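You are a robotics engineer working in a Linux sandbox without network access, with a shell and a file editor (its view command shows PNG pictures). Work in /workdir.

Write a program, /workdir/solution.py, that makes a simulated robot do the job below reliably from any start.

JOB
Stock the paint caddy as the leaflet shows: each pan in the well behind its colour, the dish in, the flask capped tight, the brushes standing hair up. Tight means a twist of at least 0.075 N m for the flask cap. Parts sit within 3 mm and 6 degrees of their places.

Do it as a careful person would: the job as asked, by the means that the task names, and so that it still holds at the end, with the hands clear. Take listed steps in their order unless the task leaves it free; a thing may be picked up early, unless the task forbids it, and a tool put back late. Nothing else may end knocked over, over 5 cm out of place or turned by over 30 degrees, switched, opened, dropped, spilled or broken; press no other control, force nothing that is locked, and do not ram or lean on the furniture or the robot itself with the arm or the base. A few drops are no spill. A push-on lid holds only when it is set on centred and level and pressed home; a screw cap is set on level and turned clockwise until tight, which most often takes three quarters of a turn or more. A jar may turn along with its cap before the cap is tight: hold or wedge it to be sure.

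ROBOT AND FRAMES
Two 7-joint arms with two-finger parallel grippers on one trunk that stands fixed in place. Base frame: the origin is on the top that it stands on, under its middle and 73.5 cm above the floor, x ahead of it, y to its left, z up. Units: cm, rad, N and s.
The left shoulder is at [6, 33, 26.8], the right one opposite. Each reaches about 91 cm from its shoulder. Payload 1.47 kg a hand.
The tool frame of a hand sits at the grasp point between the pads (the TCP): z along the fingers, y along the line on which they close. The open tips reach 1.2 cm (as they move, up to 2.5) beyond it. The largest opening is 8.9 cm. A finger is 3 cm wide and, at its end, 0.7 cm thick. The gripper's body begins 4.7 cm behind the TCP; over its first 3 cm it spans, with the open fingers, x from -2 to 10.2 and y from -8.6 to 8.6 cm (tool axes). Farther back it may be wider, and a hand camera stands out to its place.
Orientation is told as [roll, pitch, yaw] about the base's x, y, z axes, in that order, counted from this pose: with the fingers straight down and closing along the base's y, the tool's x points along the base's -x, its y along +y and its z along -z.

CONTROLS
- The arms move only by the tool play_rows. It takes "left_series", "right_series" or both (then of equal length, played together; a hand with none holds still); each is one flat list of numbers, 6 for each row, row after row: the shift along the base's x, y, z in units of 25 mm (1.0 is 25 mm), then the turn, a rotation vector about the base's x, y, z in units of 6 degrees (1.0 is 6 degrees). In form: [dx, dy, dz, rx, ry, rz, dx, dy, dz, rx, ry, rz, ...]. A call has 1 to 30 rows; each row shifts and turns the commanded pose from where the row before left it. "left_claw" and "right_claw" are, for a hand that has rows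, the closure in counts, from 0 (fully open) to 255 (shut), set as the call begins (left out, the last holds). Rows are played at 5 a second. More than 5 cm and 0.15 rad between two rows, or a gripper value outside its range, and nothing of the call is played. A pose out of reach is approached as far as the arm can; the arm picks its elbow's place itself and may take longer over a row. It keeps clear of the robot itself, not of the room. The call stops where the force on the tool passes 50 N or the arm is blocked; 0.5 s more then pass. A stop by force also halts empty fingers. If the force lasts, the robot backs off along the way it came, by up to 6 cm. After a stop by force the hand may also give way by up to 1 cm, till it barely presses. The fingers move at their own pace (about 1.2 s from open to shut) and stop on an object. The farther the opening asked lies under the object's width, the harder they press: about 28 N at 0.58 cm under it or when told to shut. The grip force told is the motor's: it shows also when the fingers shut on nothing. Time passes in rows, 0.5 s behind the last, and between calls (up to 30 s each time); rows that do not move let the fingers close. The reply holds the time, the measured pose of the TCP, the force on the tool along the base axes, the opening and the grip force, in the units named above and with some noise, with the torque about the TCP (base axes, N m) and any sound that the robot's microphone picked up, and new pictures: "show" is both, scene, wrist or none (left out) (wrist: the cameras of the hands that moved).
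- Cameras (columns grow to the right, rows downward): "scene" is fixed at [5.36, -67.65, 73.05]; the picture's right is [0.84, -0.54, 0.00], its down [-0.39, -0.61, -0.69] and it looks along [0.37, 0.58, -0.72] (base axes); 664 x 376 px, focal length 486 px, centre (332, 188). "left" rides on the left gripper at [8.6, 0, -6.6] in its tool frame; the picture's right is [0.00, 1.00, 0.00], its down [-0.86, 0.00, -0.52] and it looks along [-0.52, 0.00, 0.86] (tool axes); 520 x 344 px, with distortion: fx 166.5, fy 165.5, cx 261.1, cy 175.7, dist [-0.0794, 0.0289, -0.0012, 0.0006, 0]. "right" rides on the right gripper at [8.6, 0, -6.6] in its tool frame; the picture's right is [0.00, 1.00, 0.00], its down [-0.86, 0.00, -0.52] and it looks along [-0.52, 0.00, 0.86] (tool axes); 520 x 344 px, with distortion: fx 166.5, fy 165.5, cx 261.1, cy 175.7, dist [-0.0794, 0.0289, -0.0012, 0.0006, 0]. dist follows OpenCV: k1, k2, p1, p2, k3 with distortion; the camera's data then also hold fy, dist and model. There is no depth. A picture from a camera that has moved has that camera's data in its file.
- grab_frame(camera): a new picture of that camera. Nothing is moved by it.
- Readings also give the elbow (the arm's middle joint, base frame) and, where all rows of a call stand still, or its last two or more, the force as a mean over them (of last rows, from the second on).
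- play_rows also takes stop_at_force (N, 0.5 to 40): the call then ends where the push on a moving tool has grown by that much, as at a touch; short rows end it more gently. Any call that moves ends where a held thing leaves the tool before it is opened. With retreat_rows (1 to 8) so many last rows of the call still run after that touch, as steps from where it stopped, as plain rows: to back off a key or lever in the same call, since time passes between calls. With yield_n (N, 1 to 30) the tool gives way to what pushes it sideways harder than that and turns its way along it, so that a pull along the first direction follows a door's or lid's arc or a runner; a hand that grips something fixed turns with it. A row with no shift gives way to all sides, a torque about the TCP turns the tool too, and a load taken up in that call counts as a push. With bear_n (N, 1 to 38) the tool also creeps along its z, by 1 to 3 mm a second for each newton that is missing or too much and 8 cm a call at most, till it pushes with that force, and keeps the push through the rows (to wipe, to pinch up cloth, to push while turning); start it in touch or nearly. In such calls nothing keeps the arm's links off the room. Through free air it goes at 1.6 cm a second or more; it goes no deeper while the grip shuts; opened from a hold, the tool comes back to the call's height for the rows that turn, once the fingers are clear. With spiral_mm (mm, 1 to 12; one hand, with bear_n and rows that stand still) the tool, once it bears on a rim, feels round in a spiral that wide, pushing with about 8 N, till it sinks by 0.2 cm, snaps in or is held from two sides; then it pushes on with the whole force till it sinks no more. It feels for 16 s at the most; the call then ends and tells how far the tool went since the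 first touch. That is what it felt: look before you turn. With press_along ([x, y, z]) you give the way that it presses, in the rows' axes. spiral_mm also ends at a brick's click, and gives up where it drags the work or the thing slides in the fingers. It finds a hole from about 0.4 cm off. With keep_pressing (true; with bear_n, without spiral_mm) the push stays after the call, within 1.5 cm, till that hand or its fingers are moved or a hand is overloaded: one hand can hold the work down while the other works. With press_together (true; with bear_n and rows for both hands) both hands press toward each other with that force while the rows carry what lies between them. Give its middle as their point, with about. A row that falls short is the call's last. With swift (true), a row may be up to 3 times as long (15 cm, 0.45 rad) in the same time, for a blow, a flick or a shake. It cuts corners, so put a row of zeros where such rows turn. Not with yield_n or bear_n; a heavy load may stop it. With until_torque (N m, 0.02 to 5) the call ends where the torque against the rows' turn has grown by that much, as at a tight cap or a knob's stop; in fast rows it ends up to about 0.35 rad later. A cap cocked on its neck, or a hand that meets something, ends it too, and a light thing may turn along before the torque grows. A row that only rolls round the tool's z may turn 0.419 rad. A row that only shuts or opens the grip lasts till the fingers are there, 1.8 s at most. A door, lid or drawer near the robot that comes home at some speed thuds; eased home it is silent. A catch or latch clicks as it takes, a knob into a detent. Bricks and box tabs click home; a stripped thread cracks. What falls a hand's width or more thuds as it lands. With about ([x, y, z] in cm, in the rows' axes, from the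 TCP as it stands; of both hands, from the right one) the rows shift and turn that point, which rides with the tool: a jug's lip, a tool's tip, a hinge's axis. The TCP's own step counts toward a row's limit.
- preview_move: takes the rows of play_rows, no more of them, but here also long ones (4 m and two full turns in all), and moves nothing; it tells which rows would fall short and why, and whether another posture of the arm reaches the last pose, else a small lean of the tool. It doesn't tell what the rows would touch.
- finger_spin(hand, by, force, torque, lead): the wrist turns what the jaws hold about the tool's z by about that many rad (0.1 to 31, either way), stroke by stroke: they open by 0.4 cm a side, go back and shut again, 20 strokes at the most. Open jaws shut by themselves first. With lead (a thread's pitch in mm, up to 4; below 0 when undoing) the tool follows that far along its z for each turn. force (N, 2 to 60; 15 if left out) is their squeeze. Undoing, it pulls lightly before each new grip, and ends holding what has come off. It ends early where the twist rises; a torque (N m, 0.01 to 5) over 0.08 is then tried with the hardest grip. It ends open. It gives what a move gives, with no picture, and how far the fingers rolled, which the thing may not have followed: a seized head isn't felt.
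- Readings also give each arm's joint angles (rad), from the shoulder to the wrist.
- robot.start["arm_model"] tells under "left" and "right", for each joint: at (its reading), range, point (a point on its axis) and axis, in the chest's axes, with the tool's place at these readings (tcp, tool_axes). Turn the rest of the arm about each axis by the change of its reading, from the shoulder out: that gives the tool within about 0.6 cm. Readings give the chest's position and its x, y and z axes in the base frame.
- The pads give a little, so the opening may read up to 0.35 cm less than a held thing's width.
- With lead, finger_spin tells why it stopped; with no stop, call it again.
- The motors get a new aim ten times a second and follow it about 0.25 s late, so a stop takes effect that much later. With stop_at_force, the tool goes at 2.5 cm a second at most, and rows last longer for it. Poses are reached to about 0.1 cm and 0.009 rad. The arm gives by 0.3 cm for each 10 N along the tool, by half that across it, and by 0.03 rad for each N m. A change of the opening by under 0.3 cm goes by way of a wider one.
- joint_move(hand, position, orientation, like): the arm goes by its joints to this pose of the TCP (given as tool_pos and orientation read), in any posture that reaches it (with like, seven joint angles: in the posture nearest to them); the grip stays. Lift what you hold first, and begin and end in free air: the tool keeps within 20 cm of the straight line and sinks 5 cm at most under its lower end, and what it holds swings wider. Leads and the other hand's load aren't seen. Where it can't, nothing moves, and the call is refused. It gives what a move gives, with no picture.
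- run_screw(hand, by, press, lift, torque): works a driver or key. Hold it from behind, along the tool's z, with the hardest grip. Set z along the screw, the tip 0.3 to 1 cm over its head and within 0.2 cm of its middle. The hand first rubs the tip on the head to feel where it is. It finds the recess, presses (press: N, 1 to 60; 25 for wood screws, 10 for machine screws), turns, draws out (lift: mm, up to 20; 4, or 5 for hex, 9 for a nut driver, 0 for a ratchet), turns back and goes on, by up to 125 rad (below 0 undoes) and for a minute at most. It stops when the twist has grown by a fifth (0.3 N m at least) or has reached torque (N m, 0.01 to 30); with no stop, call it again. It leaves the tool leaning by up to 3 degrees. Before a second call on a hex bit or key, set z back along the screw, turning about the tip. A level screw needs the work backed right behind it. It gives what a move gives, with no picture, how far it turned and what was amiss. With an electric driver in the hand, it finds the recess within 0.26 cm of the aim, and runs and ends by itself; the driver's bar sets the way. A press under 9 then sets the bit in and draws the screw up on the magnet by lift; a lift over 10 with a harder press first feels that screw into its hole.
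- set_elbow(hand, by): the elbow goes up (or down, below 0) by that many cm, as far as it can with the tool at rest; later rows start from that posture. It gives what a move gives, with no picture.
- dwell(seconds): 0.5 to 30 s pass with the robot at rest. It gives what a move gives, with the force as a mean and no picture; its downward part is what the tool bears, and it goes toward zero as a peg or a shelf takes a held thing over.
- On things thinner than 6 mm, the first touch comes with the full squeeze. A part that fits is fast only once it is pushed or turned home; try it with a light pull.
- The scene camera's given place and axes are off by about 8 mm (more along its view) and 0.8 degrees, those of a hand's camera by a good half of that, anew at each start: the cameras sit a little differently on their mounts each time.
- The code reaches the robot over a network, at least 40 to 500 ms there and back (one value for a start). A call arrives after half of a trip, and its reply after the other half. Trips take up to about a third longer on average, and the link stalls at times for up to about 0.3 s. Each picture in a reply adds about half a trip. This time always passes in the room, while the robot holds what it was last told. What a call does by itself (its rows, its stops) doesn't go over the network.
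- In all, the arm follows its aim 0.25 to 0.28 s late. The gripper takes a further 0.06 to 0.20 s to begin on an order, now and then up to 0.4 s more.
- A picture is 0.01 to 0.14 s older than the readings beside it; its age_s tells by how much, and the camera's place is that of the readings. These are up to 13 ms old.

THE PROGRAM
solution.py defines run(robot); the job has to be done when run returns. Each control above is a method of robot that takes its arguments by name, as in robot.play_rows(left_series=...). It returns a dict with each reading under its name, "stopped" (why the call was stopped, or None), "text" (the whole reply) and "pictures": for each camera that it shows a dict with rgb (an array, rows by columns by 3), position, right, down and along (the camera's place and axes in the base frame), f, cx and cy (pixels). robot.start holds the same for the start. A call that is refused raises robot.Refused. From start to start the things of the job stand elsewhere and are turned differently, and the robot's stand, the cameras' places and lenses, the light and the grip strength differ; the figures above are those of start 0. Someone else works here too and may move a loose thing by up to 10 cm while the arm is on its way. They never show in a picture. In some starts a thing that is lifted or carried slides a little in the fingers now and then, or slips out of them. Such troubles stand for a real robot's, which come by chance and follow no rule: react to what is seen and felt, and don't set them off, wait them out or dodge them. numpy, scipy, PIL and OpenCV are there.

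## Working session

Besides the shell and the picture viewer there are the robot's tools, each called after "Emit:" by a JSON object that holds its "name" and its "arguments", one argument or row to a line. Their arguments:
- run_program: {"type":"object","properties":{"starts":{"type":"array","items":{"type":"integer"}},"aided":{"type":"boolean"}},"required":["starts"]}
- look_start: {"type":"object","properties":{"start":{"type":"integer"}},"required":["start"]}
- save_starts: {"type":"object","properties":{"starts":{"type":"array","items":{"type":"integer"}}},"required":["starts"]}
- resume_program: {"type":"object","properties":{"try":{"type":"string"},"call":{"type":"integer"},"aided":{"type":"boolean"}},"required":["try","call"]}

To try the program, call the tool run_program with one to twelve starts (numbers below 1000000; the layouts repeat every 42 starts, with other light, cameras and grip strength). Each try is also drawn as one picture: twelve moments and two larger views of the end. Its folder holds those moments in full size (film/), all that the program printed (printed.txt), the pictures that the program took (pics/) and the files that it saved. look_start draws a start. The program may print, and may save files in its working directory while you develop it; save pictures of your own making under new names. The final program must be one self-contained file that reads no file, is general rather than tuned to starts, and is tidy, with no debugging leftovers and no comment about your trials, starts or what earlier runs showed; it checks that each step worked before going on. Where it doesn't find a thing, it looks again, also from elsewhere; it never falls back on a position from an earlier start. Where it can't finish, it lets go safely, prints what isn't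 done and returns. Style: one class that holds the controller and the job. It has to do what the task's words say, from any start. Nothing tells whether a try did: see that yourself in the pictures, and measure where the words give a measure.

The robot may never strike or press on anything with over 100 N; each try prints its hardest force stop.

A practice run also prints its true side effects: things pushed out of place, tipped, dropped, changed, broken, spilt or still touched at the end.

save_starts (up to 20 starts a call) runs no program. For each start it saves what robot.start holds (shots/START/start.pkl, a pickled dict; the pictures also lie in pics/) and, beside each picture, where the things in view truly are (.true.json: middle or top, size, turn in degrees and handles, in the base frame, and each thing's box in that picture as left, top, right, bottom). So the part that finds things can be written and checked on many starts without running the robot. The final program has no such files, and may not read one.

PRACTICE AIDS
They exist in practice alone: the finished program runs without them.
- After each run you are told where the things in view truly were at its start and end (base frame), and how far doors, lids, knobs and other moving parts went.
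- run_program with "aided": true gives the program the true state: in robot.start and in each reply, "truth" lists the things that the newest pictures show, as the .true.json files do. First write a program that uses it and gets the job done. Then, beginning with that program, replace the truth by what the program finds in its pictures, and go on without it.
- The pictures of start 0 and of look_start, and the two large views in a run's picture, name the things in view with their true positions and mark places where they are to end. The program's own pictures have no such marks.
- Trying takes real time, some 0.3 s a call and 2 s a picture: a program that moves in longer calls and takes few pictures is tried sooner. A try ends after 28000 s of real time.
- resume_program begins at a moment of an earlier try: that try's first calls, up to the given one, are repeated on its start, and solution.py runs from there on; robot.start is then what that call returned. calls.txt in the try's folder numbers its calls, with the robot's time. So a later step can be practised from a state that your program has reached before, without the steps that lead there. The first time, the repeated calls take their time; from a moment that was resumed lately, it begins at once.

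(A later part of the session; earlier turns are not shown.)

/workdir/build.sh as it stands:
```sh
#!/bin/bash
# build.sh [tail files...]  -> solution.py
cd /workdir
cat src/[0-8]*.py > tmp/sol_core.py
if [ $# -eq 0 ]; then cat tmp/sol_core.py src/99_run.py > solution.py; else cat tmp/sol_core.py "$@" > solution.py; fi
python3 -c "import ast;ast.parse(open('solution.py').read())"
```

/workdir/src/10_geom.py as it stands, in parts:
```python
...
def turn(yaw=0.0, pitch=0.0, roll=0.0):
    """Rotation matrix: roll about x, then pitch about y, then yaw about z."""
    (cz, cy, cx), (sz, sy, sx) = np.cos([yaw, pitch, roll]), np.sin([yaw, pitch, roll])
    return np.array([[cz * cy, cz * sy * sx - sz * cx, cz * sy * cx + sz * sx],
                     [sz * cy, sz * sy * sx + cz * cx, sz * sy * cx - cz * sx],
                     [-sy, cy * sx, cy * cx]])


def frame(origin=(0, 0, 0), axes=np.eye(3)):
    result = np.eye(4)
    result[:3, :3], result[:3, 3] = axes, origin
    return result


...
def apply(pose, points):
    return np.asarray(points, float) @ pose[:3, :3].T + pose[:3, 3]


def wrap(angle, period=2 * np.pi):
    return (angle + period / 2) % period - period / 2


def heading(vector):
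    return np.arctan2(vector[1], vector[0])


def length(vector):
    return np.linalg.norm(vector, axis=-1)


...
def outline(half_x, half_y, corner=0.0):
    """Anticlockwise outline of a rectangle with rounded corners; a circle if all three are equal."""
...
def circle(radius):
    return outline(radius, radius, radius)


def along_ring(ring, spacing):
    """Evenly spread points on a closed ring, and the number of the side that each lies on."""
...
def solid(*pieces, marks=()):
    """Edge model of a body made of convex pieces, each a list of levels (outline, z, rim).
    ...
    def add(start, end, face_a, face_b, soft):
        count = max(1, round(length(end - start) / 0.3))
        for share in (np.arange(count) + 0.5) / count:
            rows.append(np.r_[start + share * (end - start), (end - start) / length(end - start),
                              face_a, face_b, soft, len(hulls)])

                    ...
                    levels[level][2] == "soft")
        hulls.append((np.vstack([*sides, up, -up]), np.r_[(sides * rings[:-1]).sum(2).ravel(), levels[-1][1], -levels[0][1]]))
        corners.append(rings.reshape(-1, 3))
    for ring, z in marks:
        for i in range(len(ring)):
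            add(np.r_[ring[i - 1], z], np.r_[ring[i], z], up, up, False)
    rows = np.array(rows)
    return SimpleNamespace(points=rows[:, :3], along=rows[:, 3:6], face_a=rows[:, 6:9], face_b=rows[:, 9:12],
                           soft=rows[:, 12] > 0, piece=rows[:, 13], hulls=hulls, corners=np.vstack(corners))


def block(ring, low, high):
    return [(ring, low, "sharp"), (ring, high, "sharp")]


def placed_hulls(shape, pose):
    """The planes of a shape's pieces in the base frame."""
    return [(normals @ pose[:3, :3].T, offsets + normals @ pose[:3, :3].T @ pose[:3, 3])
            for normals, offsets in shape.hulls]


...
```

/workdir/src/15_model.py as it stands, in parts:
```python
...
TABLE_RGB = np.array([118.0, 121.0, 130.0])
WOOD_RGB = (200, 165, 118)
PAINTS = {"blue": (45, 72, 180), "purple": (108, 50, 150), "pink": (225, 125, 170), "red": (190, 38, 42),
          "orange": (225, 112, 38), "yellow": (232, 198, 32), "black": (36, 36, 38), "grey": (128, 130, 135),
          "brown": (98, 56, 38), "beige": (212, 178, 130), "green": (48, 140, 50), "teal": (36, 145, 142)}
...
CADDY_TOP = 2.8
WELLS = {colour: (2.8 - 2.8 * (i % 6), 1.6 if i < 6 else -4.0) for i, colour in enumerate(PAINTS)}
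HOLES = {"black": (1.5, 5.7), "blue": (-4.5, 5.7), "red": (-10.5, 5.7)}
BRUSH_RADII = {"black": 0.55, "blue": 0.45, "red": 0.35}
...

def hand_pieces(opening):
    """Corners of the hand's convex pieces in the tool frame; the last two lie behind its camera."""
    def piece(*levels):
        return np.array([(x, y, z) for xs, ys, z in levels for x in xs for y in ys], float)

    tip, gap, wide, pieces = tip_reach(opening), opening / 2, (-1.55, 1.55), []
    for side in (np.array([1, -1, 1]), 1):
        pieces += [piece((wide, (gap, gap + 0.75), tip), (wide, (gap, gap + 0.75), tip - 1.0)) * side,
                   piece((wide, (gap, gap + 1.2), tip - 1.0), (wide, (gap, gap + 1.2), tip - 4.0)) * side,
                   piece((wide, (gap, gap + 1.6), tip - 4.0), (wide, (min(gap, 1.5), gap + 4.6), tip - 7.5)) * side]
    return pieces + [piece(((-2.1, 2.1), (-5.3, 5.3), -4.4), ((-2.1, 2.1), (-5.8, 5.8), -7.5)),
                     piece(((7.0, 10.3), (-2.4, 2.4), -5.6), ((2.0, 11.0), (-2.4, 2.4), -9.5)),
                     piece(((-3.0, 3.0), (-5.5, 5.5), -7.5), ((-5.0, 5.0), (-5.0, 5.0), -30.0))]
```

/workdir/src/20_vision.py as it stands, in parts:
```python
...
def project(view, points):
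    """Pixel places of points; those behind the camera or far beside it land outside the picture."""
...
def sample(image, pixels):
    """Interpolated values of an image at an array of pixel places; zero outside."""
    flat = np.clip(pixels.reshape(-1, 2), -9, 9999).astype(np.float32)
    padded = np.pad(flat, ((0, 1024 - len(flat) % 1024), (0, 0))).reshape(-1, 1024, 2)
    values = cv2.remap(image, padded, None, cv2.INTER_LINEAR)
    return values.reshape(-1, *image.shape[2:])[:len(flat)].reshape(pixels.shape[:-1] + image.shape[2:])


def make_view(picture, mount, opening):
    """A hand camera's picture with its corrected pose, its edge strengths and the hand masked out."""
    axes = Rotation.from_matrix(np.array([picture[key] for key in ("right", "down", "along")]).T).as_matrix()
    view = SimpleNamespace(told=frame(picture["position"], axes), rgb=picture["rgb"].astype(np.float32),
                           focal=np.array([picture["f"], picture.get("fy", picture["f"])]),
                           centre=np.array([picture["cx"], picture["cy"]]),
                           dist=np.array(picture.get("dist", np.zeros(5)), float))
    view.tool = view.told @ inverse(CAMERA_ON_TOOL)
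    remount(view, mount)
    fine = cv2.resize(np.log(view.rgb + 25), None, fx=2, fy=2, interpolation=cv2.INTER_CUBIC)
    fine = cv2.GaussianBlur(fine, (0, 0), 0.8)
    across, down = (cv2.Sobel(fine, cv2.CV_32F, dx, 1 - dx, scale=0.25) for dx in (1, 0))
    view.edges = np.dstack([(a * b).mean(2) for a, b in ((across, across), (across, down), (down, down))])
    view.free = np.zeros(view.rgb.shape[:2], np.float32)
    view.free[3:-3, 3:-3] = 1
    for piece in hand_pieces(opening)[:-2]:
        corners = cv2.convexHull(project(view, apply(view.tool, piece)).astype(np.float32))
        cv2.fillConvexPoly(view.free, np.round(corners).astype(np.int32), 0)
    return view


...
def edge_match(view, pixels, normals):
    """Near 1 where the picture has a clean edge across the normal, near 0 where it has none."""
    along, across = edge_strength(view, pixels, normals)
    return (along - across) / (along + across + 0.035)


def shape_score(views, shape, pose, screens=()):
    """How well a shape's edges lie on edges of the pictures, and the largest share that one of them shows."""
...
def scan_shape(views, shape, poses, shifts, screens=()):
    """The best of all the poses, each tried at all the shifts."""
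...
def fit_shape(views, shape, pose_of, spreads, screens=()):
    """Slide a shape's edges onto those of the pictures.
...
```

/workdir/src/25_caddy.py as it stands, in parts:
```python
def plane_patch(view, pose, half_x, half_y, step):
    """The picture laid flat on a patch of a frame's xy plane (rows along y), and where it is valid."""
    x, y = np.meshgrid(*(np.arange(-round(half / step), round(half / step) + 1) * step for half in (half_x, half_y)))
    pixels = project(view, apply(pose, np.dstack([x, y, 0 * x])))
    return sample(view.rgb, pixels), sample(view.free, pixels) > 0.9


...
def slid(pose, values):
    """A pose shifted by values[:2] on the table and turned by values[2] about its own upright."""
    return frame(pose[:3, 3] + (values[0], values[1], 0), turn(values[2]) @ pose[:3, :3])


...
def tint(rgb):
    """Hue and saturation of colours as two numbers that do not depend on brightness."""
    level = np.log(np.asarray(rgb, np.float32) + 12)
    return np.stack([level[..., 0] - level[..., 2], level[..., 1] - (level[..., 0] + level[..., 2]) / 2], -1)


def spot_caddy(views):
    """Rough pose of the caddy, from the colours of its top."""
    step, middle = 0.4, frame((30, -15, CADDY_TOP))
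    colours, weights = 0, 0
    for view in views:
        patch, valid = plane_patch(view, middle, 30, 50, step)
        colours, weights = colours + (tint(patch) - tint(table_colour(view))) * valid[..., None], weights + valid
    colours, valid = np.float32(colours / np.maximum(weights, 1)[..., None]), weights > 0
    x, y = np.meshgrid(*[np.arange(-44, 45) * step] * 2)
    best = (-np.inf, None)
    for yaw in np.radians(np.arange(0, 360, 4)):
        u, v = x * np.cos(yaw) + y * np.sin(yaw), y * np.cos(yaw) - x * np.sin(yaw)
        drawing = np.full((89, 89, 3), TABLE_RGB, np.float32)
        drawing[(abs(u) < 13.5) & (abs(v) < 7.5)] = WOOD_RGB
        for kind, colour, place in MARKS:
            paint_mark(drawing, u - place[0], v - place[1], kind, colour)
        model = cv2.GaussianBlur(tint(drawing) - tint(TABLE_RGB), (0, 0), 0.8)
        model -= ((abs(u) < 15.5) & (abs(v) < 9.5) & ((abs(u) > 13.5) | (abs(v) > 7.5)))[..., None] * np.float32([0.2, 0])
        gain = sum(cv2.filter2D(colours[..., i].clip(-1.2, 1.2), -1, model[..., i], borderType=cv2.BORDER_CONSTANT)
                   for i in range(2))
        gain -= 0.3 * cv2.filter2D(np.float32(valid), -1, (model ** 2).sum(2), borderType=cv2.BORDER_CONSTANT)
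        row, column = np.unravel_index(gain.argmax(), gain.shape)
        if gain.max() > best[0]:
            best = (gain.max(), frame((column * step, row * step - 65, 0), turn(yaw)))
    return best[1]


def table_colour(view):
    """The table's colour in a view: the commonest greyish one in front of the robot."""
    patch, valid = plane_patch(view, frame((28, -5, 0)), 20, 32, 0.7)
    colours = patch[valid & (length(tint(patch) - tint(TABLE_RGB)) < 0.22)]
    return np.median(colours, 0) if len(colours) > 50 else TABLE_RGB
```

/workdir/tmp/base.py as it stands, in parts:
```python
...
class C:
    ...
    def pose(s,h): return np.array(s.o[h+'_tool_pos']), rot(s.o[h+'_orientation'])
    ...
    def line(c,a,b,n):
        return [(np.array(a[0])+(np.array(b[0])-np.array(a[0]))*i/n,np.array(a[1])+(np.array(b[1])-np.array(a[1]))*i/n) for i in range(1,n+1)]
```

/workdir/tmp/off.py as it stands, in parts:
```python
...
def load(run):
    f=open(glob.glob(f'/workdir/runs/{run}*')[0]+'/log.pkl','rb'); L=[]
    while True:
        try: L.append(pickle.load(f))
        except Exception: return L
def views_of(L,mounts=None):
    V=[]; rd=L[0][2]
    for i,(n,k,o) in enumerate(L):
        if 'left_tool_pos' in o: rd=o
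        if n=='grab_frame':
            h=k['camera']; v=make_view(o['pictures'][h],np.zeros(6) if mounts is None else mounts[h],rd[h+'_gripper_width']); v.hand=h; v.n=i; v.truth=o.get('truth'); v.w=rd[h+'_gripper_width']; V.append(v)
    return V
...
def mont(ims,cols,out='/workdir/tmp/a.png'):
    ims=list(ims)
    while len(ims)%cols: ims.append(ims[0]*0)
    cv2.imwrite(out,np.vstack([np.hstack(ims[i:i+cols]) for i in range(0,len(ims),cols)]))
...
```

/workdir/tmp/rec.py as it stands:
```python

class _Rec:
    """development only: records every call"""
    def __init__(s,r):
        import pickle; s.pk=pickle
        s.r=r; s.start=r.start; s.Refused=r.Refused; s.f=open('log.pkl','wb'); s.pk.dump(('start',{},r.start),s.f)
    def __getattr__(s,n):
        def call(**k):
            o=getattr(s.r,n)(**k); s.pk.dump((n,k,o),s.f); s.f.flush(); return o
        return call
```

```bash
cd /workdir && python3 - <<'E'
p='src/15_model.py'; s=open(p).read()
a=s.index('def hand_pieces')
s=s[:a]+'''CADDY = solid(block(outline(13.5, 7.5), 0, CADDY_TOP))
LEAFLET = solid([(outline(20, 21) + (20, 0), 0, None), (outline(12, 21) + (28, 0), 27.5, None)])
PAN = solid(block(outline(0.98, 1.57), 0, 0.87), [(outline(0.91, 1.51), 0.87, None), (outline(0.91, 1.51), 1.43, "sharp")])
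DISH = solid([(circle(2.75), 0, None), (circle(2.84), 1.68, "sharp")], marks=[(circle(2.5), 1.68)])
FLASK = solid(block(outline(1.69, 1.69, 0.39), 0, 4.68), [(circle(1.11), 4.68, None), (circle(1.11), 6.17, "sharp")],
              marks=[(circle(0.86), 6.17)])
CAP = solid(block(circle(1.4), 0, 1.4))


def brush_shape(radius):
    """A brush standing on its round end: handle, ferrule and hair."""
    end = [(circle(radius * np.sin(angle)), radius * (1 - np.cos(angle)), "soft") for angle in (0.4, 0.8, 1.2, 1.57)]
    return solid(end + [(circle(radius), 11.5, "sharp")],
                 [(circle(radius), 11.5, None), (circle(0.8 * radius), 14.0, "sharp")],
                 [(circle(0.8 * radius), 14.0, None), (circle(0.8 * radius), 14.6, None), (circle(0.05), 16.0, None)])


def list_things():
    """The things of the job in the leaflet's order.

    Each has its seat in the caddy's frame and the height of the rim that it passes on its way there,
    its width in the jaws, the height on it down to which the finger tips may reach, the turn after
    which it looks the same (0 if round), and points on it that show its colour.
    """
    def thing(name, kind, shape, colour, seat, rim, width, tips, period, spots):
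        return SimpleNamespace(name=name, kind=kind, shape=shape, colour=colour, seat=frame(seat), rim=rim,
                               width=width, tips=tips, period=period, spots=np.array(spots, float), pose=None)

    def patch(half_x, half_y, z):
        return [(x * half_x, y * half_y, z) for x in (-1, 0, 1) for y in (-1, -0.5, 0, 0.5, 1)]

    things = [thing(colour + " pan", "pan", PAN, PAINTS[colour], (*well, 2.2), CADDY_TOP, 3.2, 0.72, np.pi,
                    patch(0.5, 1.0, 1.43)) for colour, well in WELLS.items()]
    things += [thing("dish", "dish", DISH, WHITE_RGB, (9.1, -3.5, 2.2), CADDY_TOP, 5.55, 0.85, 0, patch(1.2, 1.2, 0.8)),
               thing("flask", "flask", FLASK, WHITE_RGB, (9.1, 4.1, 1.2), CADDY_TOP, 3.4, 2.6, np.pi / 2,
                     [(*corner, 4.68) for corner in outline(1.2, 1.2)]),
               thing("cap", "cap", CAP, CAP_RGB, (9.1, 4.1, 6.2), 7.4, 2.85, 0.3, 0, patch(0.6, 0.6, 1.4))]
    return things + [thing(colour + " brush", "brush", brush_shape(BRUSH_RADII[colour]), PAINTS[colour], (*hole, 0.6),
                           CADDY_TOP, 2 * BRUSH_RADII[colour], 0, 0, [(0, 0, z) for z in range(1, 12)])
                     for colour, hole in HOLES.items()]


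'''+s[a:]
s=s.replace('WOOD_RGB = (200, 165, 118)\n','WOOD_RGB, WHITE_RGB, CAP_RGB = (200, 165, 118), (205, 203, 198), (55, 95, 190)\n')
open(p,'w').write(s)
E
cat > src/30_search.py <<'E'


# ---------------------------------------------------------------- searching the table

MAP_STEP, DIRECTIONS = 0.15, 12
MAP_X, MAP_Y = np.meshgrid(np.arange(0, 62, MAP_STEP), np.arange(-78, 40, MAP_STEP))


def edge_maps(views, height):
    """For each of the directions, how well the views agree on an edge at each place of a level plane."""
    angles = np.arange(DIRECTIONS)[:, None, None] * np.pi / DIRECTIONS
    total, weights = np.zeros((DIRECTIONS, *MAP_X.shape), np.float32), np.full(MAP_X.shape, 0.15, np.float32)
    for view in views:
        pixels = np.float32(project(view, np.dstack([MAP_X, MAP_Y, height + 0 * MAP_X])))
        shown = sample(view.free, pixels) > 0.9
        per_y, per_x = (slope[shown] for slope in np.gradient(pixels, axis=(0, 1)))
        weight = np.minimum(abs(per_x[:, 0] * per_y[:, 1] - per_x[:, 1] * per_y[:, 0]), 1.5)
        weight *= (view.pose[2, 3] / length(np.c_[MAP_X[shown], MAP_Y[shown], 0 * weight] - view.pose[:3, 3])) ** 2
        tangents = np.float32(np.cos(angles)) * per_x + np.float32(np.sin(angles)) * per_y
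        normals = tangents[..., ::-1] * np.float32([1, -1]) / (length(tangents)[..., None] + 1e-6)
        total[:, shown] += weight * edge_match(view, pixels[shown], normals)
        weights[shown] += weight
    return total / weights


def outline_peaks(maps, ring, yaws, allowed, count):
    """The places (x, y, yaw) at which an outline lies best on the edge maps."""
    points, numbers = along_ring(ring, 0.35)
    sides, margin = (np.roll(ring, -1, 0) - ring)[numbers], int(length(ring).max() / MAP_STEP) + 2
    padded, (rows, columns) = np.pad(maps, ((0, 0), (margin, margin), (margin, margin))), MAP_X.shape
    best, best_yaw = np.zeros((2, rows, columns), np.float32)
    for yaw in yaws:
        cells = np.round(points @ turn(yaw)[:2, :2].T / MAP_STEP).astype(int) + margin
        directions = np.round((heading(sides.T) + yaw) * DIRECTIONS / np.pi).astype(int) % DIRECTIONS
        score = sum(padded[k, i:i + rows, j:j + columns] for k, (j, i) in zip(directions, cells)) / len(points)
        best_yaw[score > best], best = yaw, np.maximum(best, score * allowed)
    peaks = np.argwhere((best == cv2.dilate(best, np.ones((13, 13)))) & (best > 0.12))
    peaks = sorted(map(tuple, peaks), key=lambda cell: -best[cell])[:count]
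    return [(MAP_X[cell], MAP_Y[cell], best_yaw[cell]) for cell in peaks]


def find_leaflets(views):
    """Poses of the leaflets that lean at the back, found by the step to white along their feet."""
    step, rises, weights = 0.25, 0, 0.5
    for view in views:
        patch, valid = plane_patch(view, frame((53, -10, 0)), 16, 70, step)
        level = np.log(cv2.dilate(patch.mean(2), np.ones((1, 3)))+ 10)
        valid = valid[:, 4:] & valid[:, :-4] & (view.pose[0, 3] < 50)
        rises, weights = rises + (level[:, 4:] - level[:, :-4]).clip(-0.1, 0.35) * valid, weights + valid
    rise, leaflets = np.float32(rises / weights), []
    x, y = np.meshgrid(*[np.arange(-84, 85) * step] * 2)
    yaws = np.radians(np.arange(-24, 25, 1.5))
    lines = [np.float32(np.maximum(1 - abs(x * np.cos(yaw) + y * np.sin(yaw)) / step, 0) * (np.hypot(x, y) < 21))
             for yaw in yaws]
    scores = np.array([cv2.filter2D(rise, -1, line / line.sum(), borderType=cv2.BORDER_CONSTANT) for line in lines])
    scores[:, :, :28] = 0
    while scores.max() > 0.12:
        number, row, column = np.unravel_index(scores.argmax(), scores.shape)
        leaflets.append(frame((37.5 + column * step, row * step - 80, 0), turn(yaws[number])))
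        scores[:, max(row - 150, 0):row + 150] = 0
    return leaflets


def nearest_views(views, point, count=4):
    """The views that show a point from nearest by."""
    shown = [view for view in views if sample(view.free, project(view, point)[None])[0] > 0.9]
    return sorted(shown, key=lambda view: length(view.pose[:3, 3] - point))[:count]


def colour_traits(rgb, table):
    return np.r_[tint(rgb) - tint(table), 0.6 * np.log((np.mean(rgb) + 12) / (np.mean(table) + 12))]


def colour_miss(views, thing, pose):
    """How far the colour at a pose is from the thing's own, which glare may have washed out."""
    seen = []
    for view in views:
        pixels = project(view, apply(pose, thing.spots))
        shown = sample(view.free, pixels) > 0.9
        if shown.mean() > 0.4:
            seen.append(colour_traits(np.median(sample(view.rgb, pixels[shown]), 0), view.table))
    if not seen:
        return np.inf
    options = [colour_traits(np.add(thing.colour, glare), TABLE_RGB + glare / 2) for glare in (-10, 0, 15, 35)]
    return float(length(np.median(seen, 0) - options).min())


def refine(views, thing, pose, screens=()):
    """A thing's pose on a level surface, fitted to the views."""
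    return fit_shape(views, thing.shape, lambda values: slid(pose, values), (0.5, 0.5, 0.2), screens)
E
python3 - <<'E'
p='/workdir/src/20_vision.py'; s=open(p).read()
s=s.replace('''np.round(corners).astype(np.int32), 0)
''','''np.round(corners).astype(np.int32), 0)
    view.table = table_colour(view)
''')
open(p,'w').write(s)
p='/workdir/src/25_caddy.py'; s=open(p).read()
s=s.replace('tint(table_colour(view))','tint(view.table)')
open(p,'w').write(s)
E
./build.sh tmp/rec.py tmp/t2.py
cat >> tmp/off.py <<'E'
def truth(s):
    T={}
    for f in sorted(glob.glob(f'/workdir/shots/{s%42}/pics/*.true.json')):
        d=json.load(open(f)); d=d if isinstance(d,list) else d.get('things',d)
        for t in d: T[t['name']]=t
    return T
def loadrun(r,s):
    d=f'/workdir/runs/{r}_start{s}'; L=load(f'{r}_start{s}/'[:-1]+'') if 0 else None
    f=open(d+'/log.pkl','rb'); L=[]
    while True:
        try: L.append(pickle.load(f))
        except Exception: break
    return L,d
E
cat > tmp/d2.py <<'E'
from off import *
import time
ims=[]
for s in map(int,sys.argv[1:]):
    L,d=loadrun('011',s); M,cad=pickle.load(open(d+'/cal.pkl','rb')); V=views_of(L,M); T=truth(s)
    t=time.time(); E=edge_maps(V,1.5); t1=time.time(); LF=find_leaflets(V); t2=time.time()
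    print(s,[(P[:2,3],np.degrees(heading(P[:,0])).round()) for P in LF],t1-t,t2-t1)
    im=np.clip(E.max(0)*300,0,255).astype(np.uint8); im=cv2.cvtColor(im,cv2.COLOR_GRAY2BGR)
    px=lambda p:(int(p[0]/MAP_STEP),int((p[1]+78)/MAP_STEP))
    for P in LF: cv2.line(im,px(apply(P,(0,21,0))),px(apply(P,(0,-21,0))),(0,0,255))
    for x,y,a in outline_peaks(E,outline(.91,1.51),np.arange(12)*np.pi/12,1,20): cv2.circle(im,px((x,y)),3,(0,255,0))
    print(time.time()-t2)
    ims.append(im[::-1])
mont(ims,len(ims))
E
cd tmp; python3 d2.py 2 5 19 27
```

```text
2 [(array([53.25,  7.25]), np.float64(-6.0)), (array([47.75, 46.5 ]), np.float64(-2.0))] 1.6667039394378662 0.29980993270874023
0.045950889587402344
5 [(array([ 50.75, -43.25]), np.float64(6.0)), (array([47.25, 18.  ]), np.float64(0.0))] 1.5102779865264893 0.2982039451599121
0.04657149314880371
19 [(array([ 53.25, -13.25]), np.float64(-6.0)), (array([ 55.5 , -59.25]), np.float64(0.0))] 1.4120469093322754 0.30879998207092285
0.04285693168640137
27 [(array([ 48.5 , -33.25]), np.float64(-4.0)), (array([47.25, 19.25]), np.float64(0.0))] 1.4676780700683594 0.2897212505340576
0.04362177848815918
```

View /workdir/tmp/a.png

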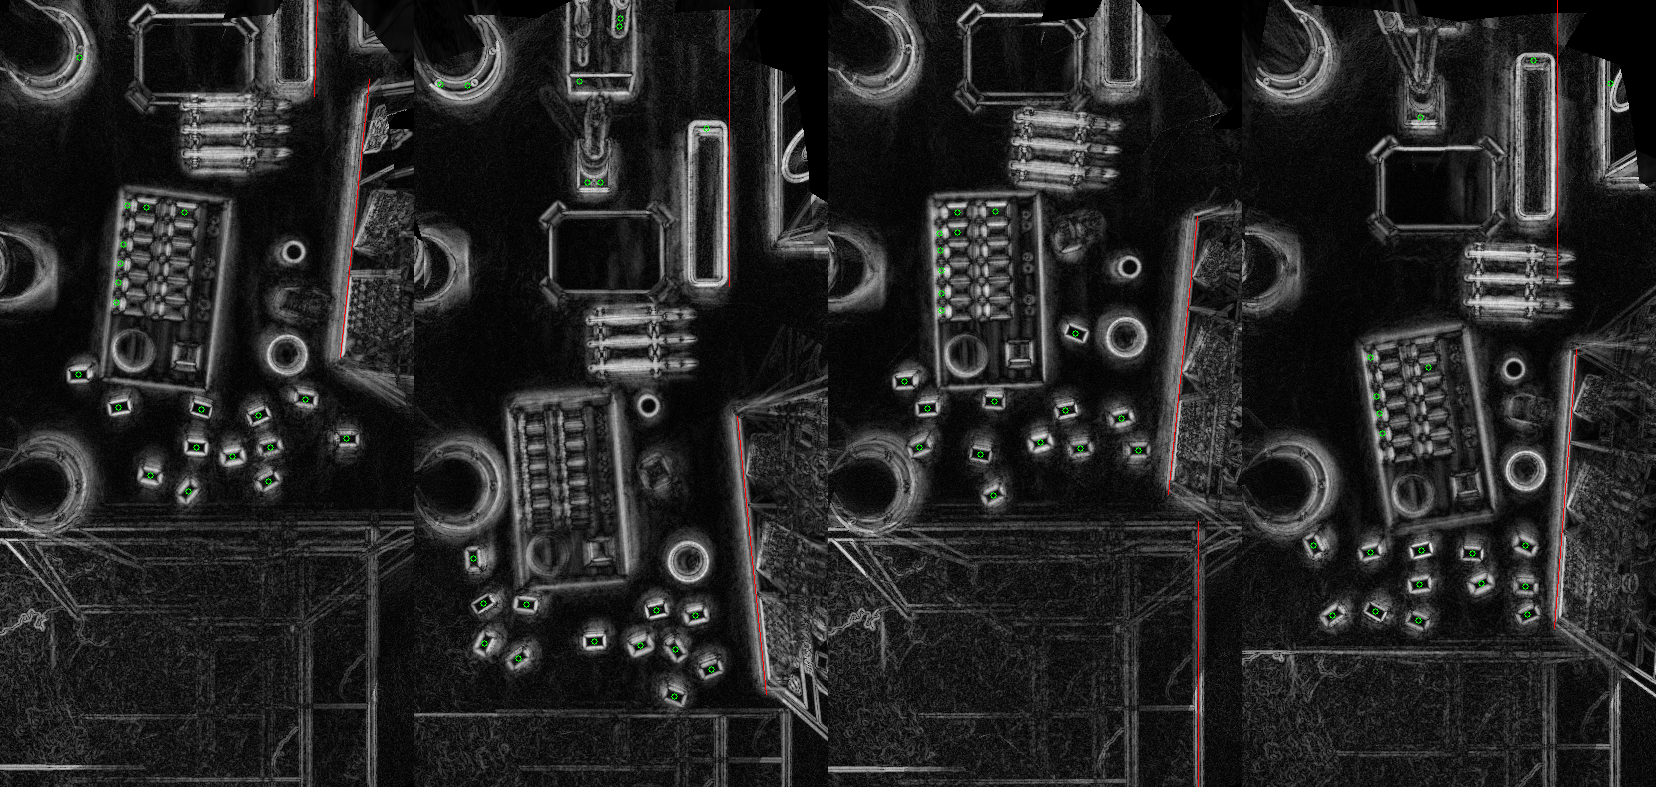

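```bash
cd /workdir && python3 - <<'E'
p='src/30_search.py'; s=open(p).read()
s=s.replace("level = np.log(cv2.dilate(patch.mean(2), np.ones((1, 3)))+ 10)","level = np.log(np.maximum(patch.mean(2), view.table.mean()) + 10)")
a=s.index('def refine')
s=s[:a]+'''def nudged(pose, pivot, values):
    """A pose shifted by values[:3] and turned by values[3:] about a point of its own, in the base's axes."""
    point = apply(pose, pivot)
    return frame(point + values[:3], Rotation.from_rotvec(values[3:]).as_matrix()) @ frame(-point) @ pose


def refine(views, thing, pose, screens=(), rise=1e-3, lean=1e-3):
    """A thing's pose fitted to the views; rise and lean tell how unsure its height and its tilt are."""
    return fit_shape(views, thing.shape, lambda values: nudged(pose, thing.middle, values),
                     (0.5, 0.5, rise, lean, lean, 0.2), screens)


def candidates(views, maps, thing, floor, allowed):
    """Poses, with their scores, at which something shaped like the thing lies on a level floor."""
    brush, found = thing.kind == "brush", []
    ring = outline(5.75, 0.45) if brush else thing.top[0]
    yaws = np.arange(0, np.pi, 0.04) if brush else np.arange(0, thing.period + 1e-6, np.pi / DIRECTIONS)
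    for x, y, yaw in outline_peaks(maps, ring, yaws, allowed, 20 if thing.kind in ("pan", "brush") else 4):
        near = nearest_views(views, np.array([x, y, floor]))
        if brush:
            poses = [frame((x, y, floor + thing.width / 2), turn(yaw + half, np.pi / 2)) @ frame((0, 0, -5.75))
                     for half in (0, np.pi)]
            if colour_miss(near, thing, poses[0]) > 0.6:
                continue
            pose = scan_shape(near, thing.shape, poses, np.arange(-3, 3.1, 0.2)[:, None] * poses[0][:3, 2])
        else:
            pose = frame((x, y, floor), turn(yaw))
        pose = refine(near, thing, pose, rise=0.3 if brush else 1e-3)
        found.append((pose, shape_score(near, thing.shape, pose)[0], near))
    return found


def identify(views, things, floor, allowed):
    """Poses, by name, of those of the things that lie on a level floor; they share one shape."""
    height = floor + (things[0].width / 2 if things[0].kind == "brush" else things[0].top[1])
    found = candidates(views, edge_maps(views, height), things[0], floor, allowed)
    costs = np.full((len(things), len(found) + len(things)), 0.1)
    for (i, thing), (j, (pose, score, near)) in itertools.product(enumerate(things), enumerate(found)):
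        costs[i, j] = min(colour_miss(near, thing, pose), 9) - min(score, 0.45)
    rows, columns = linear_sum_assignment(costs)
    return {things[i].name: found[j][0] for i, j in zip(rows, columns) if j < len(found)}, found
'''
open(p,'w').write(s)
p='src/15_model.py'; s=open(p).read()
s=s.replace('''        return SimpleNamespace(name=name, kind=kind, shape=shape, colour=colour, seat=frame(seat), rim=rim,
                               width=width, tips=tips, period=period, spots=np.array(spots, float), pose=None)
''','''        return SimpleNamespace(name=name, kind=kind, shape=shape, colour=colour, seat=frame(seat), rim=rim,
                               width=width, tips=tips, period=period, spots=np.array(spots, float),
                               top=shape.top, middle=np.array([0, 0, shape.corners[:, 2].max() / 2]), pose=None)
''')
open(p,'w').write(s)
p='src/10_geom.py'; s=open(p).read()
s=s.replace("hulls=hulls, corners=np.vstack(corners))","hulls=hulls, corners=np.vstack(corners),\n                           top=pieces[0][-1][:2])")
open(p,'w').write(s)
p='src/15_model.py'; s=open(p).read()
s=s.replace('''PAN = solid(block(outline(0.98, 1.57), 0, 0.87), [(outline(0.91, 1.51), 0.87, None), (outline(0.91, 1.51), 1.43, "sharp")])''','''PAN = solid([(outline(0.91, 1.51), 0.87, None), (outline(0.91, 1.51), 1.43, "sharp")], block(outline(0.98, 1.57), 0, 0.87))''')
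open(p,'w').write(s)
E
./build.sh tmp/rec.py tmp/t2.py
cat > tmp/d2.py <<'E'
from off import *
import time
for s in map(int,sys.argv[1:]):
    L,d=loadrun('011',s); M,cad=pickle.load(open(d+'/cal.pkl','rb')); V=views_of(L,M); T=truth(s)
    LF=find_leaflets(V); t=time.time()
    print(s,[(P[:2,3],np.degrees(heading(P[:,0])).round()) for P in LF])
    G=np.dstack([MAP_X,MAP_Y,0*MAP_X+.5]); allowed=np.ones(MAP_X.shape,bool)
    for n,o in placed_hulls(CADDY,cad)+[h for P in LF for h in placed_hulls(LEAFLET,P)]: allowed&=(G@n.T-o).max(2)>0
    things=list_things()
    for grp in [things[:12]]+[[t] for t in things[12:]]:
        R,F=identify(V,grp,1.35 if grp[0].kind=='brush' else 0,allowed); used=[]
        for th in grp:
            if th.name not in R: print('  MISSING',th.name); continue
            P=R[th.name]; j=[i for i,f in enumerate(F) if f[0] is P][0]; used.append(j); _,scr,near=F[j]
            key=th.name.replace(' pan',' paint pan'); tt=[t for k,t in T.items() if k.endswith(key)]
            c=apply(P,th.middle); yaw=np.degrees(heading(P[:,0]) if th.kind!='brush' else heading(P[:,2])-np.pi/2)
            err=((c-tt[0]['centre'])[:2].round(2),round(wrap(yaw-tt[0]['yaw'],np.degrees(th.period) or 360),1)) if tt else (c,yaw)
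            others=sorted((round(colour_miss(near,o,P),2),o.name) for o in grp if o is not th)[:1]
            print('  %-12s sc %.2f miss %.2f'%(th.name,scr,colour_miss(near,th,P)),others,err)
        print('     rest',sorted([(round(f[1],2),round(min(colour_miss(f[2],o,f[0]) for o in grp),2),*apply(f[0],grp[0].middle)[:2].round().tolist()) for i,f in enumerate(F) if i not in used])[::-1][:4])
    print(time.time()-t)
E
cd tmp; python3 d2.py 2 5 27 | sed 's/np.float64//g;s/array//g'
```

```text
2 [(([53.5 ,  6.75]), (-6.0))]
  blue pan     sc 0.44 miss 0.09 [(0.65, 'teal pan')] (([ 0.09, -0.03]), (1.1))
  purple pan   sc 0.41 miss 0.04 [(0.7, 'pink pan')] (([0.03, 0.05]), (-1.8))
  pink pan     sc 0.49 miss 0.02 [(0.44, 'beige pan')] (([-0.04, -0.04]), (0.5))
  red pan      sc 0.43 miss 0.06 [(0.63, 'brown pan')] (([-0.02, -0.03]), (-2.2))
  orange pan   sc 0.45 miss 0.09 [(0.45, 'yellow pan')] (([-0.03, -0.05]), (-0.1))
  yellow pan   sc 0.53 miss 0.10 [(0.43, 'orange pan')] (([ 0.01, -0.07]), (0.3))
  black pan    sc 0.44 miss 0.03 [(0.4, 'grey pan')] (([-0.06,  0.01]), (1.1))
  grey pan     sc 0.39 miss 0.03 [(0.37, 'black pan')] (([ 0.06, -0.04]), (-0.3))
  brown pan    sc 0.39 miss 0.08 [(0.53, 'beige pan')] (([ 0.04, -0.06]), (0.9))
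  beige pan    sc 0.42 miss 0.04 [(0.41, 'grey pan')] (([ 0.02, -0.05]), (0.6))
  green pan    sc 0.39 miss 0.10 [(0.67, 'black pan')] (([ 0.01, -0.08]), (0.1))
  teal pan     sc 0.39 miss 0.05 [(0.67, 'blue pan')] (([0.03, 0.01]), (-2.1))
     rest [(0.16, 0.21, 8.0, 27.0), (0.15, 0.21, 12.0, 31.0), (0.15, 0.14, 31.0, 16.0), (0.14, 0.07, 4.0, -43.0)]
  dish         sc 0.64 miss 0.03 [] (([0.03, 0.01]), (115.5))
     rest [(0.29, 0.82, 44.0, 30.0), (0.17, 0.73, 5.0, -0.0), (0.14, 0.2, 9.0, 32.0)]
  flask        sc 0.53 miss 0.06 [] (([0.04, 0.02]), (0.4))
     rest [(0.06, 0.31, 53.0, -61.0), (0.05, 0.21, 24.0, 34.0), (0.01, 0.39, 28.0, 37.0)]
  cap          sc 0.60 miss 0.03 [] (([44.127,  2.157,  0.7  ]), (-0.43635443335076635))
     rest [(0.28, 2.1, 35.0, -28.0), (0.25, 1.13, 40.0, -27.0), (0.21, 2.1, 22.0, -31.0)]
  black brush  sc 0.45 miss 0.03 [] (([45.757, 35.525,  1.889]), (-0.29626088577962095))
     rest [(0.43, 0.02, 35.0, 24.0), (0.42, 0.01, 35.0, 24.0), (0.35, 0.05, 41.0, 35.0), (0.34, 0.55, 53.0, 16.0)]
  blue brush   sc 0.46 miss 0.19 [] (([35.051, 16.689,  1.955]), (-89.782992276244))
     rest []
  red brush    sc 0.43 miss 0.32 [] (([-0.24, -0.12]), (0.1))
     rest []
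14.708784818649292
5 [(([ 51.  , -43.25]), (6.0)), (([55.5, 10.5]), (0.0))]
  blue pan     sc 0.41 miss 0.11 [(0.67, 'teal pan')] (([0.07, 0.  ]), (-1.3))
  purple pan   sc 0.41 miss 0.09 [(0.68, 'pink pan')] (([ 0.  , -0.02]), (-1.6))
  pink pan     sc 0.43 miss 0.05 [(0.44, 'beige pan')] (([-0.01, -0.02]), (-0.6))
  red pan      sc 0.43 miss 0.10 [(0.56, 'brown pan')] (([0.03, 0.05]), (-0.0))
  orange pan   sc 0.45 miss 0.12 [(0.49, 'brown pan')] (([-0.02, -0.01]), (0.2))
  yellow pan   sc 0.46 miss 0.12 [(0.47, 'orange pan')] (([-0.07,  0.03]), (-3.9))
  black pan    sc 0.46 miss 0.02 [(0.52, 'grey pan')] (([-0.01,  0.03]), (0.2))
  grey pan     sc 0.32 miss 0.04 [(0.4, 'black pan')] (([0.07, 0.  ]), (0.6))
  brown pan    sc 0.40 miss 0.10 [(0.49, 'beige pan')] (([-0.03, -0.12]), (3.8))
  beige pan    sc 0.51 miss 0.06 [(0.4, 'grey pan')] (([-0.  , -0.03]), (0.5))
  green pan    sc 0.38 miss 0.11 [(0.7, 'black pan')] (([ 0.06, -0.06]), (-1.1))
  teal pan     sc 0.37 miss 0.08 [(0.58, 'blue pan')] (([ 0.02, -0.04]), (0.4))
     rest [(0.34, 0.1, 31.0, 37.0), (0.3, 0.37, 25.0, 28.0), (0.28, 0.05, 26.0, 13.0), (0.25, 0.12, 31.0, 36.0)]
  dish         sc 0.63 miss 0.09 [] (([-0.03, -0.02]), (59.3))
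     rest [(0.28, 0.88, 44.0, -0.0), (0.16, 0.88, 44.0, 18.0), (0.15, 0.73, 26.0, 31.0)]
  flask        sc 0.54 miss 0.14 [] (([-0.02, -0.02]), (0.1))
     rest [(0.14, 0.69, 44.0, 16.0), (0.11, 0.76, 30.0, 26.0), (0.07, 0.58, 55.0, 13.0)]
  cap          sc 0.59 miss 0.06 [] (([ 35.121, -20.905,   0.7  ]), (5.257203259994451))
     rest [(0.23, 2.34, 34.0, -57.0), (0.23, 2.02, 42.0, -52.0), (0.23, 0.19, 9.0, -44.0)]
  black brush  sc 0.48 miss 0.03 [] (([33.928, -7.707,  1.81 ]), (-87.4927852565912))
     rest [(0.46, 0.06, 34.0, -8.0), (0.41, 0.52, 52.0, -57.0), (0.37, 0.18, 46.0, 5.0), (0.35, 0.53, 55.0, 20.0)]
  blue brush   sc 0.50 miss 0.27 [] (([ 34.094, -14.919,   1.753]), (-87.39425010647275))
     rest [(0.5, 0.27, 34.0, -15.0)]
  red brush    sc 0.49 miss 0.30 [] (([-0.18, -0.1 ]), (0.4))
     rest []
14.051726341247559
27 [(([ 48.75, -32.75]), (-4.0))]
  blue pan     sc 0.44 miss 0.12 [(0.66, 'teal pan')] (([0.01, 0.03]), (0.5))
  purple pan   sc 0.37 miss 0.16 [(0.67, 'black pan')] (([0.01, 0.06]), (3.9))
  pink pan     sc 0.48 miss 0.02 [(0.44, 'beige pan')] (([-0.01,  0.02]), (0.8))
  red pan      sc 0.46 miss 0.09 [(0.57, 'brown pan')] (([0.01, 0.1 ]), (-1.2))
  orange pan   sc 0.44 miss 0.12 [(0.46, 'brown pan')] (([0.05, 0.08]), (-0.7))
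  yellow pan   sc 0.50 miss 0.11 [(0.46, 'orange pan')] (([-0.02,  0.04]), (0.3))
  black pan    sc 0.44 miss 0.05 [(0.42, 'grey pan')] (([0.05, 0.1 ]), (0.0))
  grey pan     sc 0.41 miss 0.04 [(0.42, 'black pan')] (([0.01, 0.05]), (-0.8))
  brown pan    sc 0.41 miss 0.12 [(0.39, 'beige pan')] (([0.01, 0.11]), (0.4))
  beige pan    sc 0.47 miss 0.07 [(0.4, 'grey pan')] (([-0.  ,  0.06]), (0.3))
  green pan    sc 0.35 miss 0.11 [(0.73, 'black pan')] (([0.03, 0.12]), (1.4))
  teal pan     sc 0.40 miss 0.05 [(0.58, 'blue pan')] (([0.  , 0.02]), (0.7))
     rest [(0.27, 0.13, 55.0, 27.0), (0.23, 0.15, 5.0, 27.0), (0.23, 0.01, 28.0, 22.0), (0.19, 0.17, 44.0, 31.0)]
  dish         sc 0.68 miss 0.07 [] (([0.04, 0.01]), (92.9))
     rest [(0.32, 1.03, 44.0, 10.0), (0.23, 0.95, 44.0, 29.0), (0.16, 0.3, 27.0, 24.0)]
  flask        sc 0.57 miss 0.06 [] (([0.02, 0.06]), (-0.2))
     rest [(0.13, 1.08, 44.0, 25.0), (0.13, 0.71, 44.0, 24.0), (0.08, 0.11, 54.0, 13.0)]
  cap          sc 0.58 miss 0.07 [] (([ 40.734, -15.411,   0.7  ]), (-1.3720957805283052))
     rest [(0.26, 2.29, 36.0, -48.0), (0.25, 2.01, 43.0, -42.0), (0.25, 0.87, 57.0, 25.0)]
  black brush  sc 0.54 miss 0.02 [] (([41.554,  1.498,  1.614]), (-91.85519374423565))
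     rest [(0.39, 0.33, 46.0, 16.0), (0.39, 0.04, 47.0, 24.0), (0.38, 0.57, 54.0, 22.0), (0.37, 0.46, 47.0, -44.0)]
  blue brush   sc 0.49 miss 0.22 [] (([41.323, -5.667,  1.797]), (-91.82746133408075))
     rest [(0.48, 0.23, 41.0, -6.0)]
  red brush    sc 0.43 miss 0.27 [] (([0.02, 0.06]), (0.1))
     rest []
13.45515775680542
```

```bash
cd /workdir/tmp && cat > d3.py <<'E'
from off import *
import collections
C=collections.defaultdict(list)
def traits(near,P,spots):
    r=[]
    for v in near:
        px=project(v,apply(P,spots)); ok=sample(v.free,px)>.9
        if ok.mean()>.4: r.append(np.median(sample(v.rgb,px[ok]),0)*TABLE_RGB/v.table)
    return np.median(r,0)
def busy(near,P,pts):
    r=[]
    for v in near:
        px=project(v,apply(P,pts)); t=sample(v.edges,2*px+.5); r.append(np.sqrt(t[:,0]+t[:,2]))
    return np.mean(np.minimum(np.min(r,0),.1))
for s in (2,5,12,19,23,27):
    L,d=loadrun('011',s); M,cad=pickle.load(open(d+'/cal.pkl','rb')); V=views_of(L,M); T=truth(s)
    LF=find_leaflets(V); print(s,[(P[:2,3],np.degrees(heading(P[:,0])).round()) for P in LF])
    G=np.dstack([MAP_X,MAP_Y,0*MAP_X+.5]); allowed=np.ones(MAP_X.shape,bool)
    for n,o in placed_hulls(CADDY,cad)+[h for P in LF for h in placed_hulls(LEAFLET,P)]: allowed&=(G@n.T-o).max(2)>0
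    things=list_things()
    for grp in [things[:12]]+[[t] for t in things[12:]]:
        R,F=identify(V,grp,1.35 if grp[0].kind=='brush' else 0,allowed)
        for th in grp:
            P=R[th.name]; near=[f[2] for f in F if f[0] is P][0]; C[th.name].append(traits(near,P,th.spots))
            if th.name=='red brush':
                C['hair'].append(traits(near,P,[(0,0,z) for z in (14.3,14.6,14.9)])); C['ferrule'].append(traits(near,P,[(0,0,z) for z in (12,12.7,13.4)]))
        if grp[0].kind=='pan':
            ring=np.c_[along_ring(outline(1.7,2.3),.4)[0],np.zeros(len(along_ring(outline(1.7,2.3),.4)[0]))]
            for tag,sel in (('true',True),('false',False)):
                print('  ',tag,' '.join('%.2f/%.3f/%.3f'%(f[1],busy(f[2],f[0],ring),busy(f[2],f[0],grp[0].spots)) for f in F if any(f[0] is P for P in R.values())==sel and f[1]>.15))
for k,v in C.items(): print(k,np.median(v,0).round(),np.std(v,0).round())
E
python3 d3.py | sed 's/np.float64//g;s/array//g'
```

```text
2 [(([53.5 ,  6.75]), (-6.0))]
   true 0.42/0.016/0.004 0.49/0.009/0.001 0.39/0.011/0.002 0.53/0.014/0.012 0.45/0.015/0.011 0.44/0.015/0.006 0.39/0.016/0.010 0.44/0.012/0.009 0.43/0.010/0.007 0.39/0.018/0.009 0.39/0.007/0.003 0.41/0.013/0.007
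   false 0.15/0.016/0.021 0.16/0.017/0.024 0.15/0.006/0.001
5 [(([ 51.  , -43.25]), (6.0)), (([55.5, 10.5]), (0.0))]
   true 0.51/0.015/0.004 0.46/0.012/0.008 0.43/0.014/0.011 0.45/0.021/0.012 0.41/0.015/0.003 0.46/0.013/0.015 0.43/0.010/0.001 0.32/0.013/0.004 0.38/0.013/0.008 0.40/0.017/0.007 0.41/0.013/0.006 0.37/0.018/0.013
   false 0.28/0.016/0.033 0.24/0.017/0.038 0.17/0.028/0.008 0.25/0.010/0.013 0.34/0.007/0.000 0.30/0.015/0.013 0.19/0.023/0.032 0.15/0.023/0.018
12 [(([ 49.25, -14.  ]), (0.0))]
   true 0.41/0.013/0.001 0.45/0.017/0.009 0.46/0.018/0.004 0.44/0.020/0.010 0.41/0.019/0.010 0.41/0.011/0.004 0.49/0.018/0.016 0.46/0.013/0.008 0.42/0.011/0.005 0.41/0.011/0.000 0.40/0.015/0.008 0.41/0.019/0.014
   false 0.21/0.046/0.038 0.23/0.039/0.032 0.19/0.022/0.045 0.21/0.053/0.012 0.21/0.030/0.013 0.17/0.033/0.023 0.21/0.021/0.042
19 [(([ 53.5, -13.5]), (-6.0))]
   true 0.49/0.014/0.017 0.47/0.010/0.009 0.45/0.016/0.004 0.43/0.016/0.010 0.46/0.014/0.006 0.40/0.015/0.013 0.45/0.012/0.008 0.47/0.006/0.002 0.37/0.018/0.008 0.42/0.011/0.004 0.43/0.016/0.011 0.38/0.011/0.010
   false 0.16/0.015/0.015 0.17/0.013/0.011 0.20/0.006/0.028 0.15/0.004/0.002
23 [(([52.,  0.]), (-3.0))]
   true 0.46/0.013/0.004 0.49/0.010/0.003 0.37/0.011/0.004 0.40/0.014/0.008 0.49/0.013/0.015 0.44/0.012/0.008 0.44/0.012/0.007 0.40/0.014/0.009 0.39/0.022/0.012 0.35/0.020/0.012 0.37/0.017/0.008 0.45/0.010/0.006
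   false 0.17/0.010/0.000 0.17/0.007/0.000 0.16/0.015/0.000
27 [(([ 48.75, -32.75]), (-4.0))]
   true 0.47/0.016/0.006 0.40/0.009/0.000 0.41/0.011/0.000 0.44/0.013/0.009 0.44/0.016/0.008 0.50/0.019/0.025 0.48/0.014/0.005 0.44/0.011/0.000 0.46/0.015/0.009 0.35/0.010/0.001 0.37/0.015/0.010 0.41/0.013/0.007
   false 0.19/0.040/0.026 0.23/0.023/0.037 0.27/0.044/0.038 0.23/0.022/0.027
blue pan [ 62.  88. 189.] [ 7. 10. 20.]
purple pan [101.  56. 140.] [ 9.  4. 12.]
pink pan [226. 136. 181.] [19.  6. 10.]
red pan [191.  54.  55.] [9. 5. 5.]
orange pan [217. 120.  58.] [14.  4.  7.]
yellow pan [210. 189.  55.] [14. 10.  6.]
black pan [56. 56. 59.] [6. 6. 7.]
grey pan [128. 133. 141.] [7. 7. 8.]
brown pan [103.  70.  55.] [8. 7. 8.]
beige pan [205. 180. 139.] [9. 9. 7.]
green pan [ 58. 126.  60.] [3. 9. 3.]
teal pan [ 55. 150. 156.] [3. 5. 5.]
dish [196. 195. 199.] [13. 13. 14.]
flask [206. 209. 216.] [19. 19. 21.]
cap [ 57.  98. 192.] [3. 3. 8.]
black brush [57. 57. 60.] [12. 12. 12.]
blue brush [ 58.  74. 142.] [4. 4. 8.]
red brush [144.  53.  55.] [15.  7.  7.]
hair [104.  74.  59.] [14. 21. 28.]
ferrule [113. 112. 114.] [7. 7. 8.]
```

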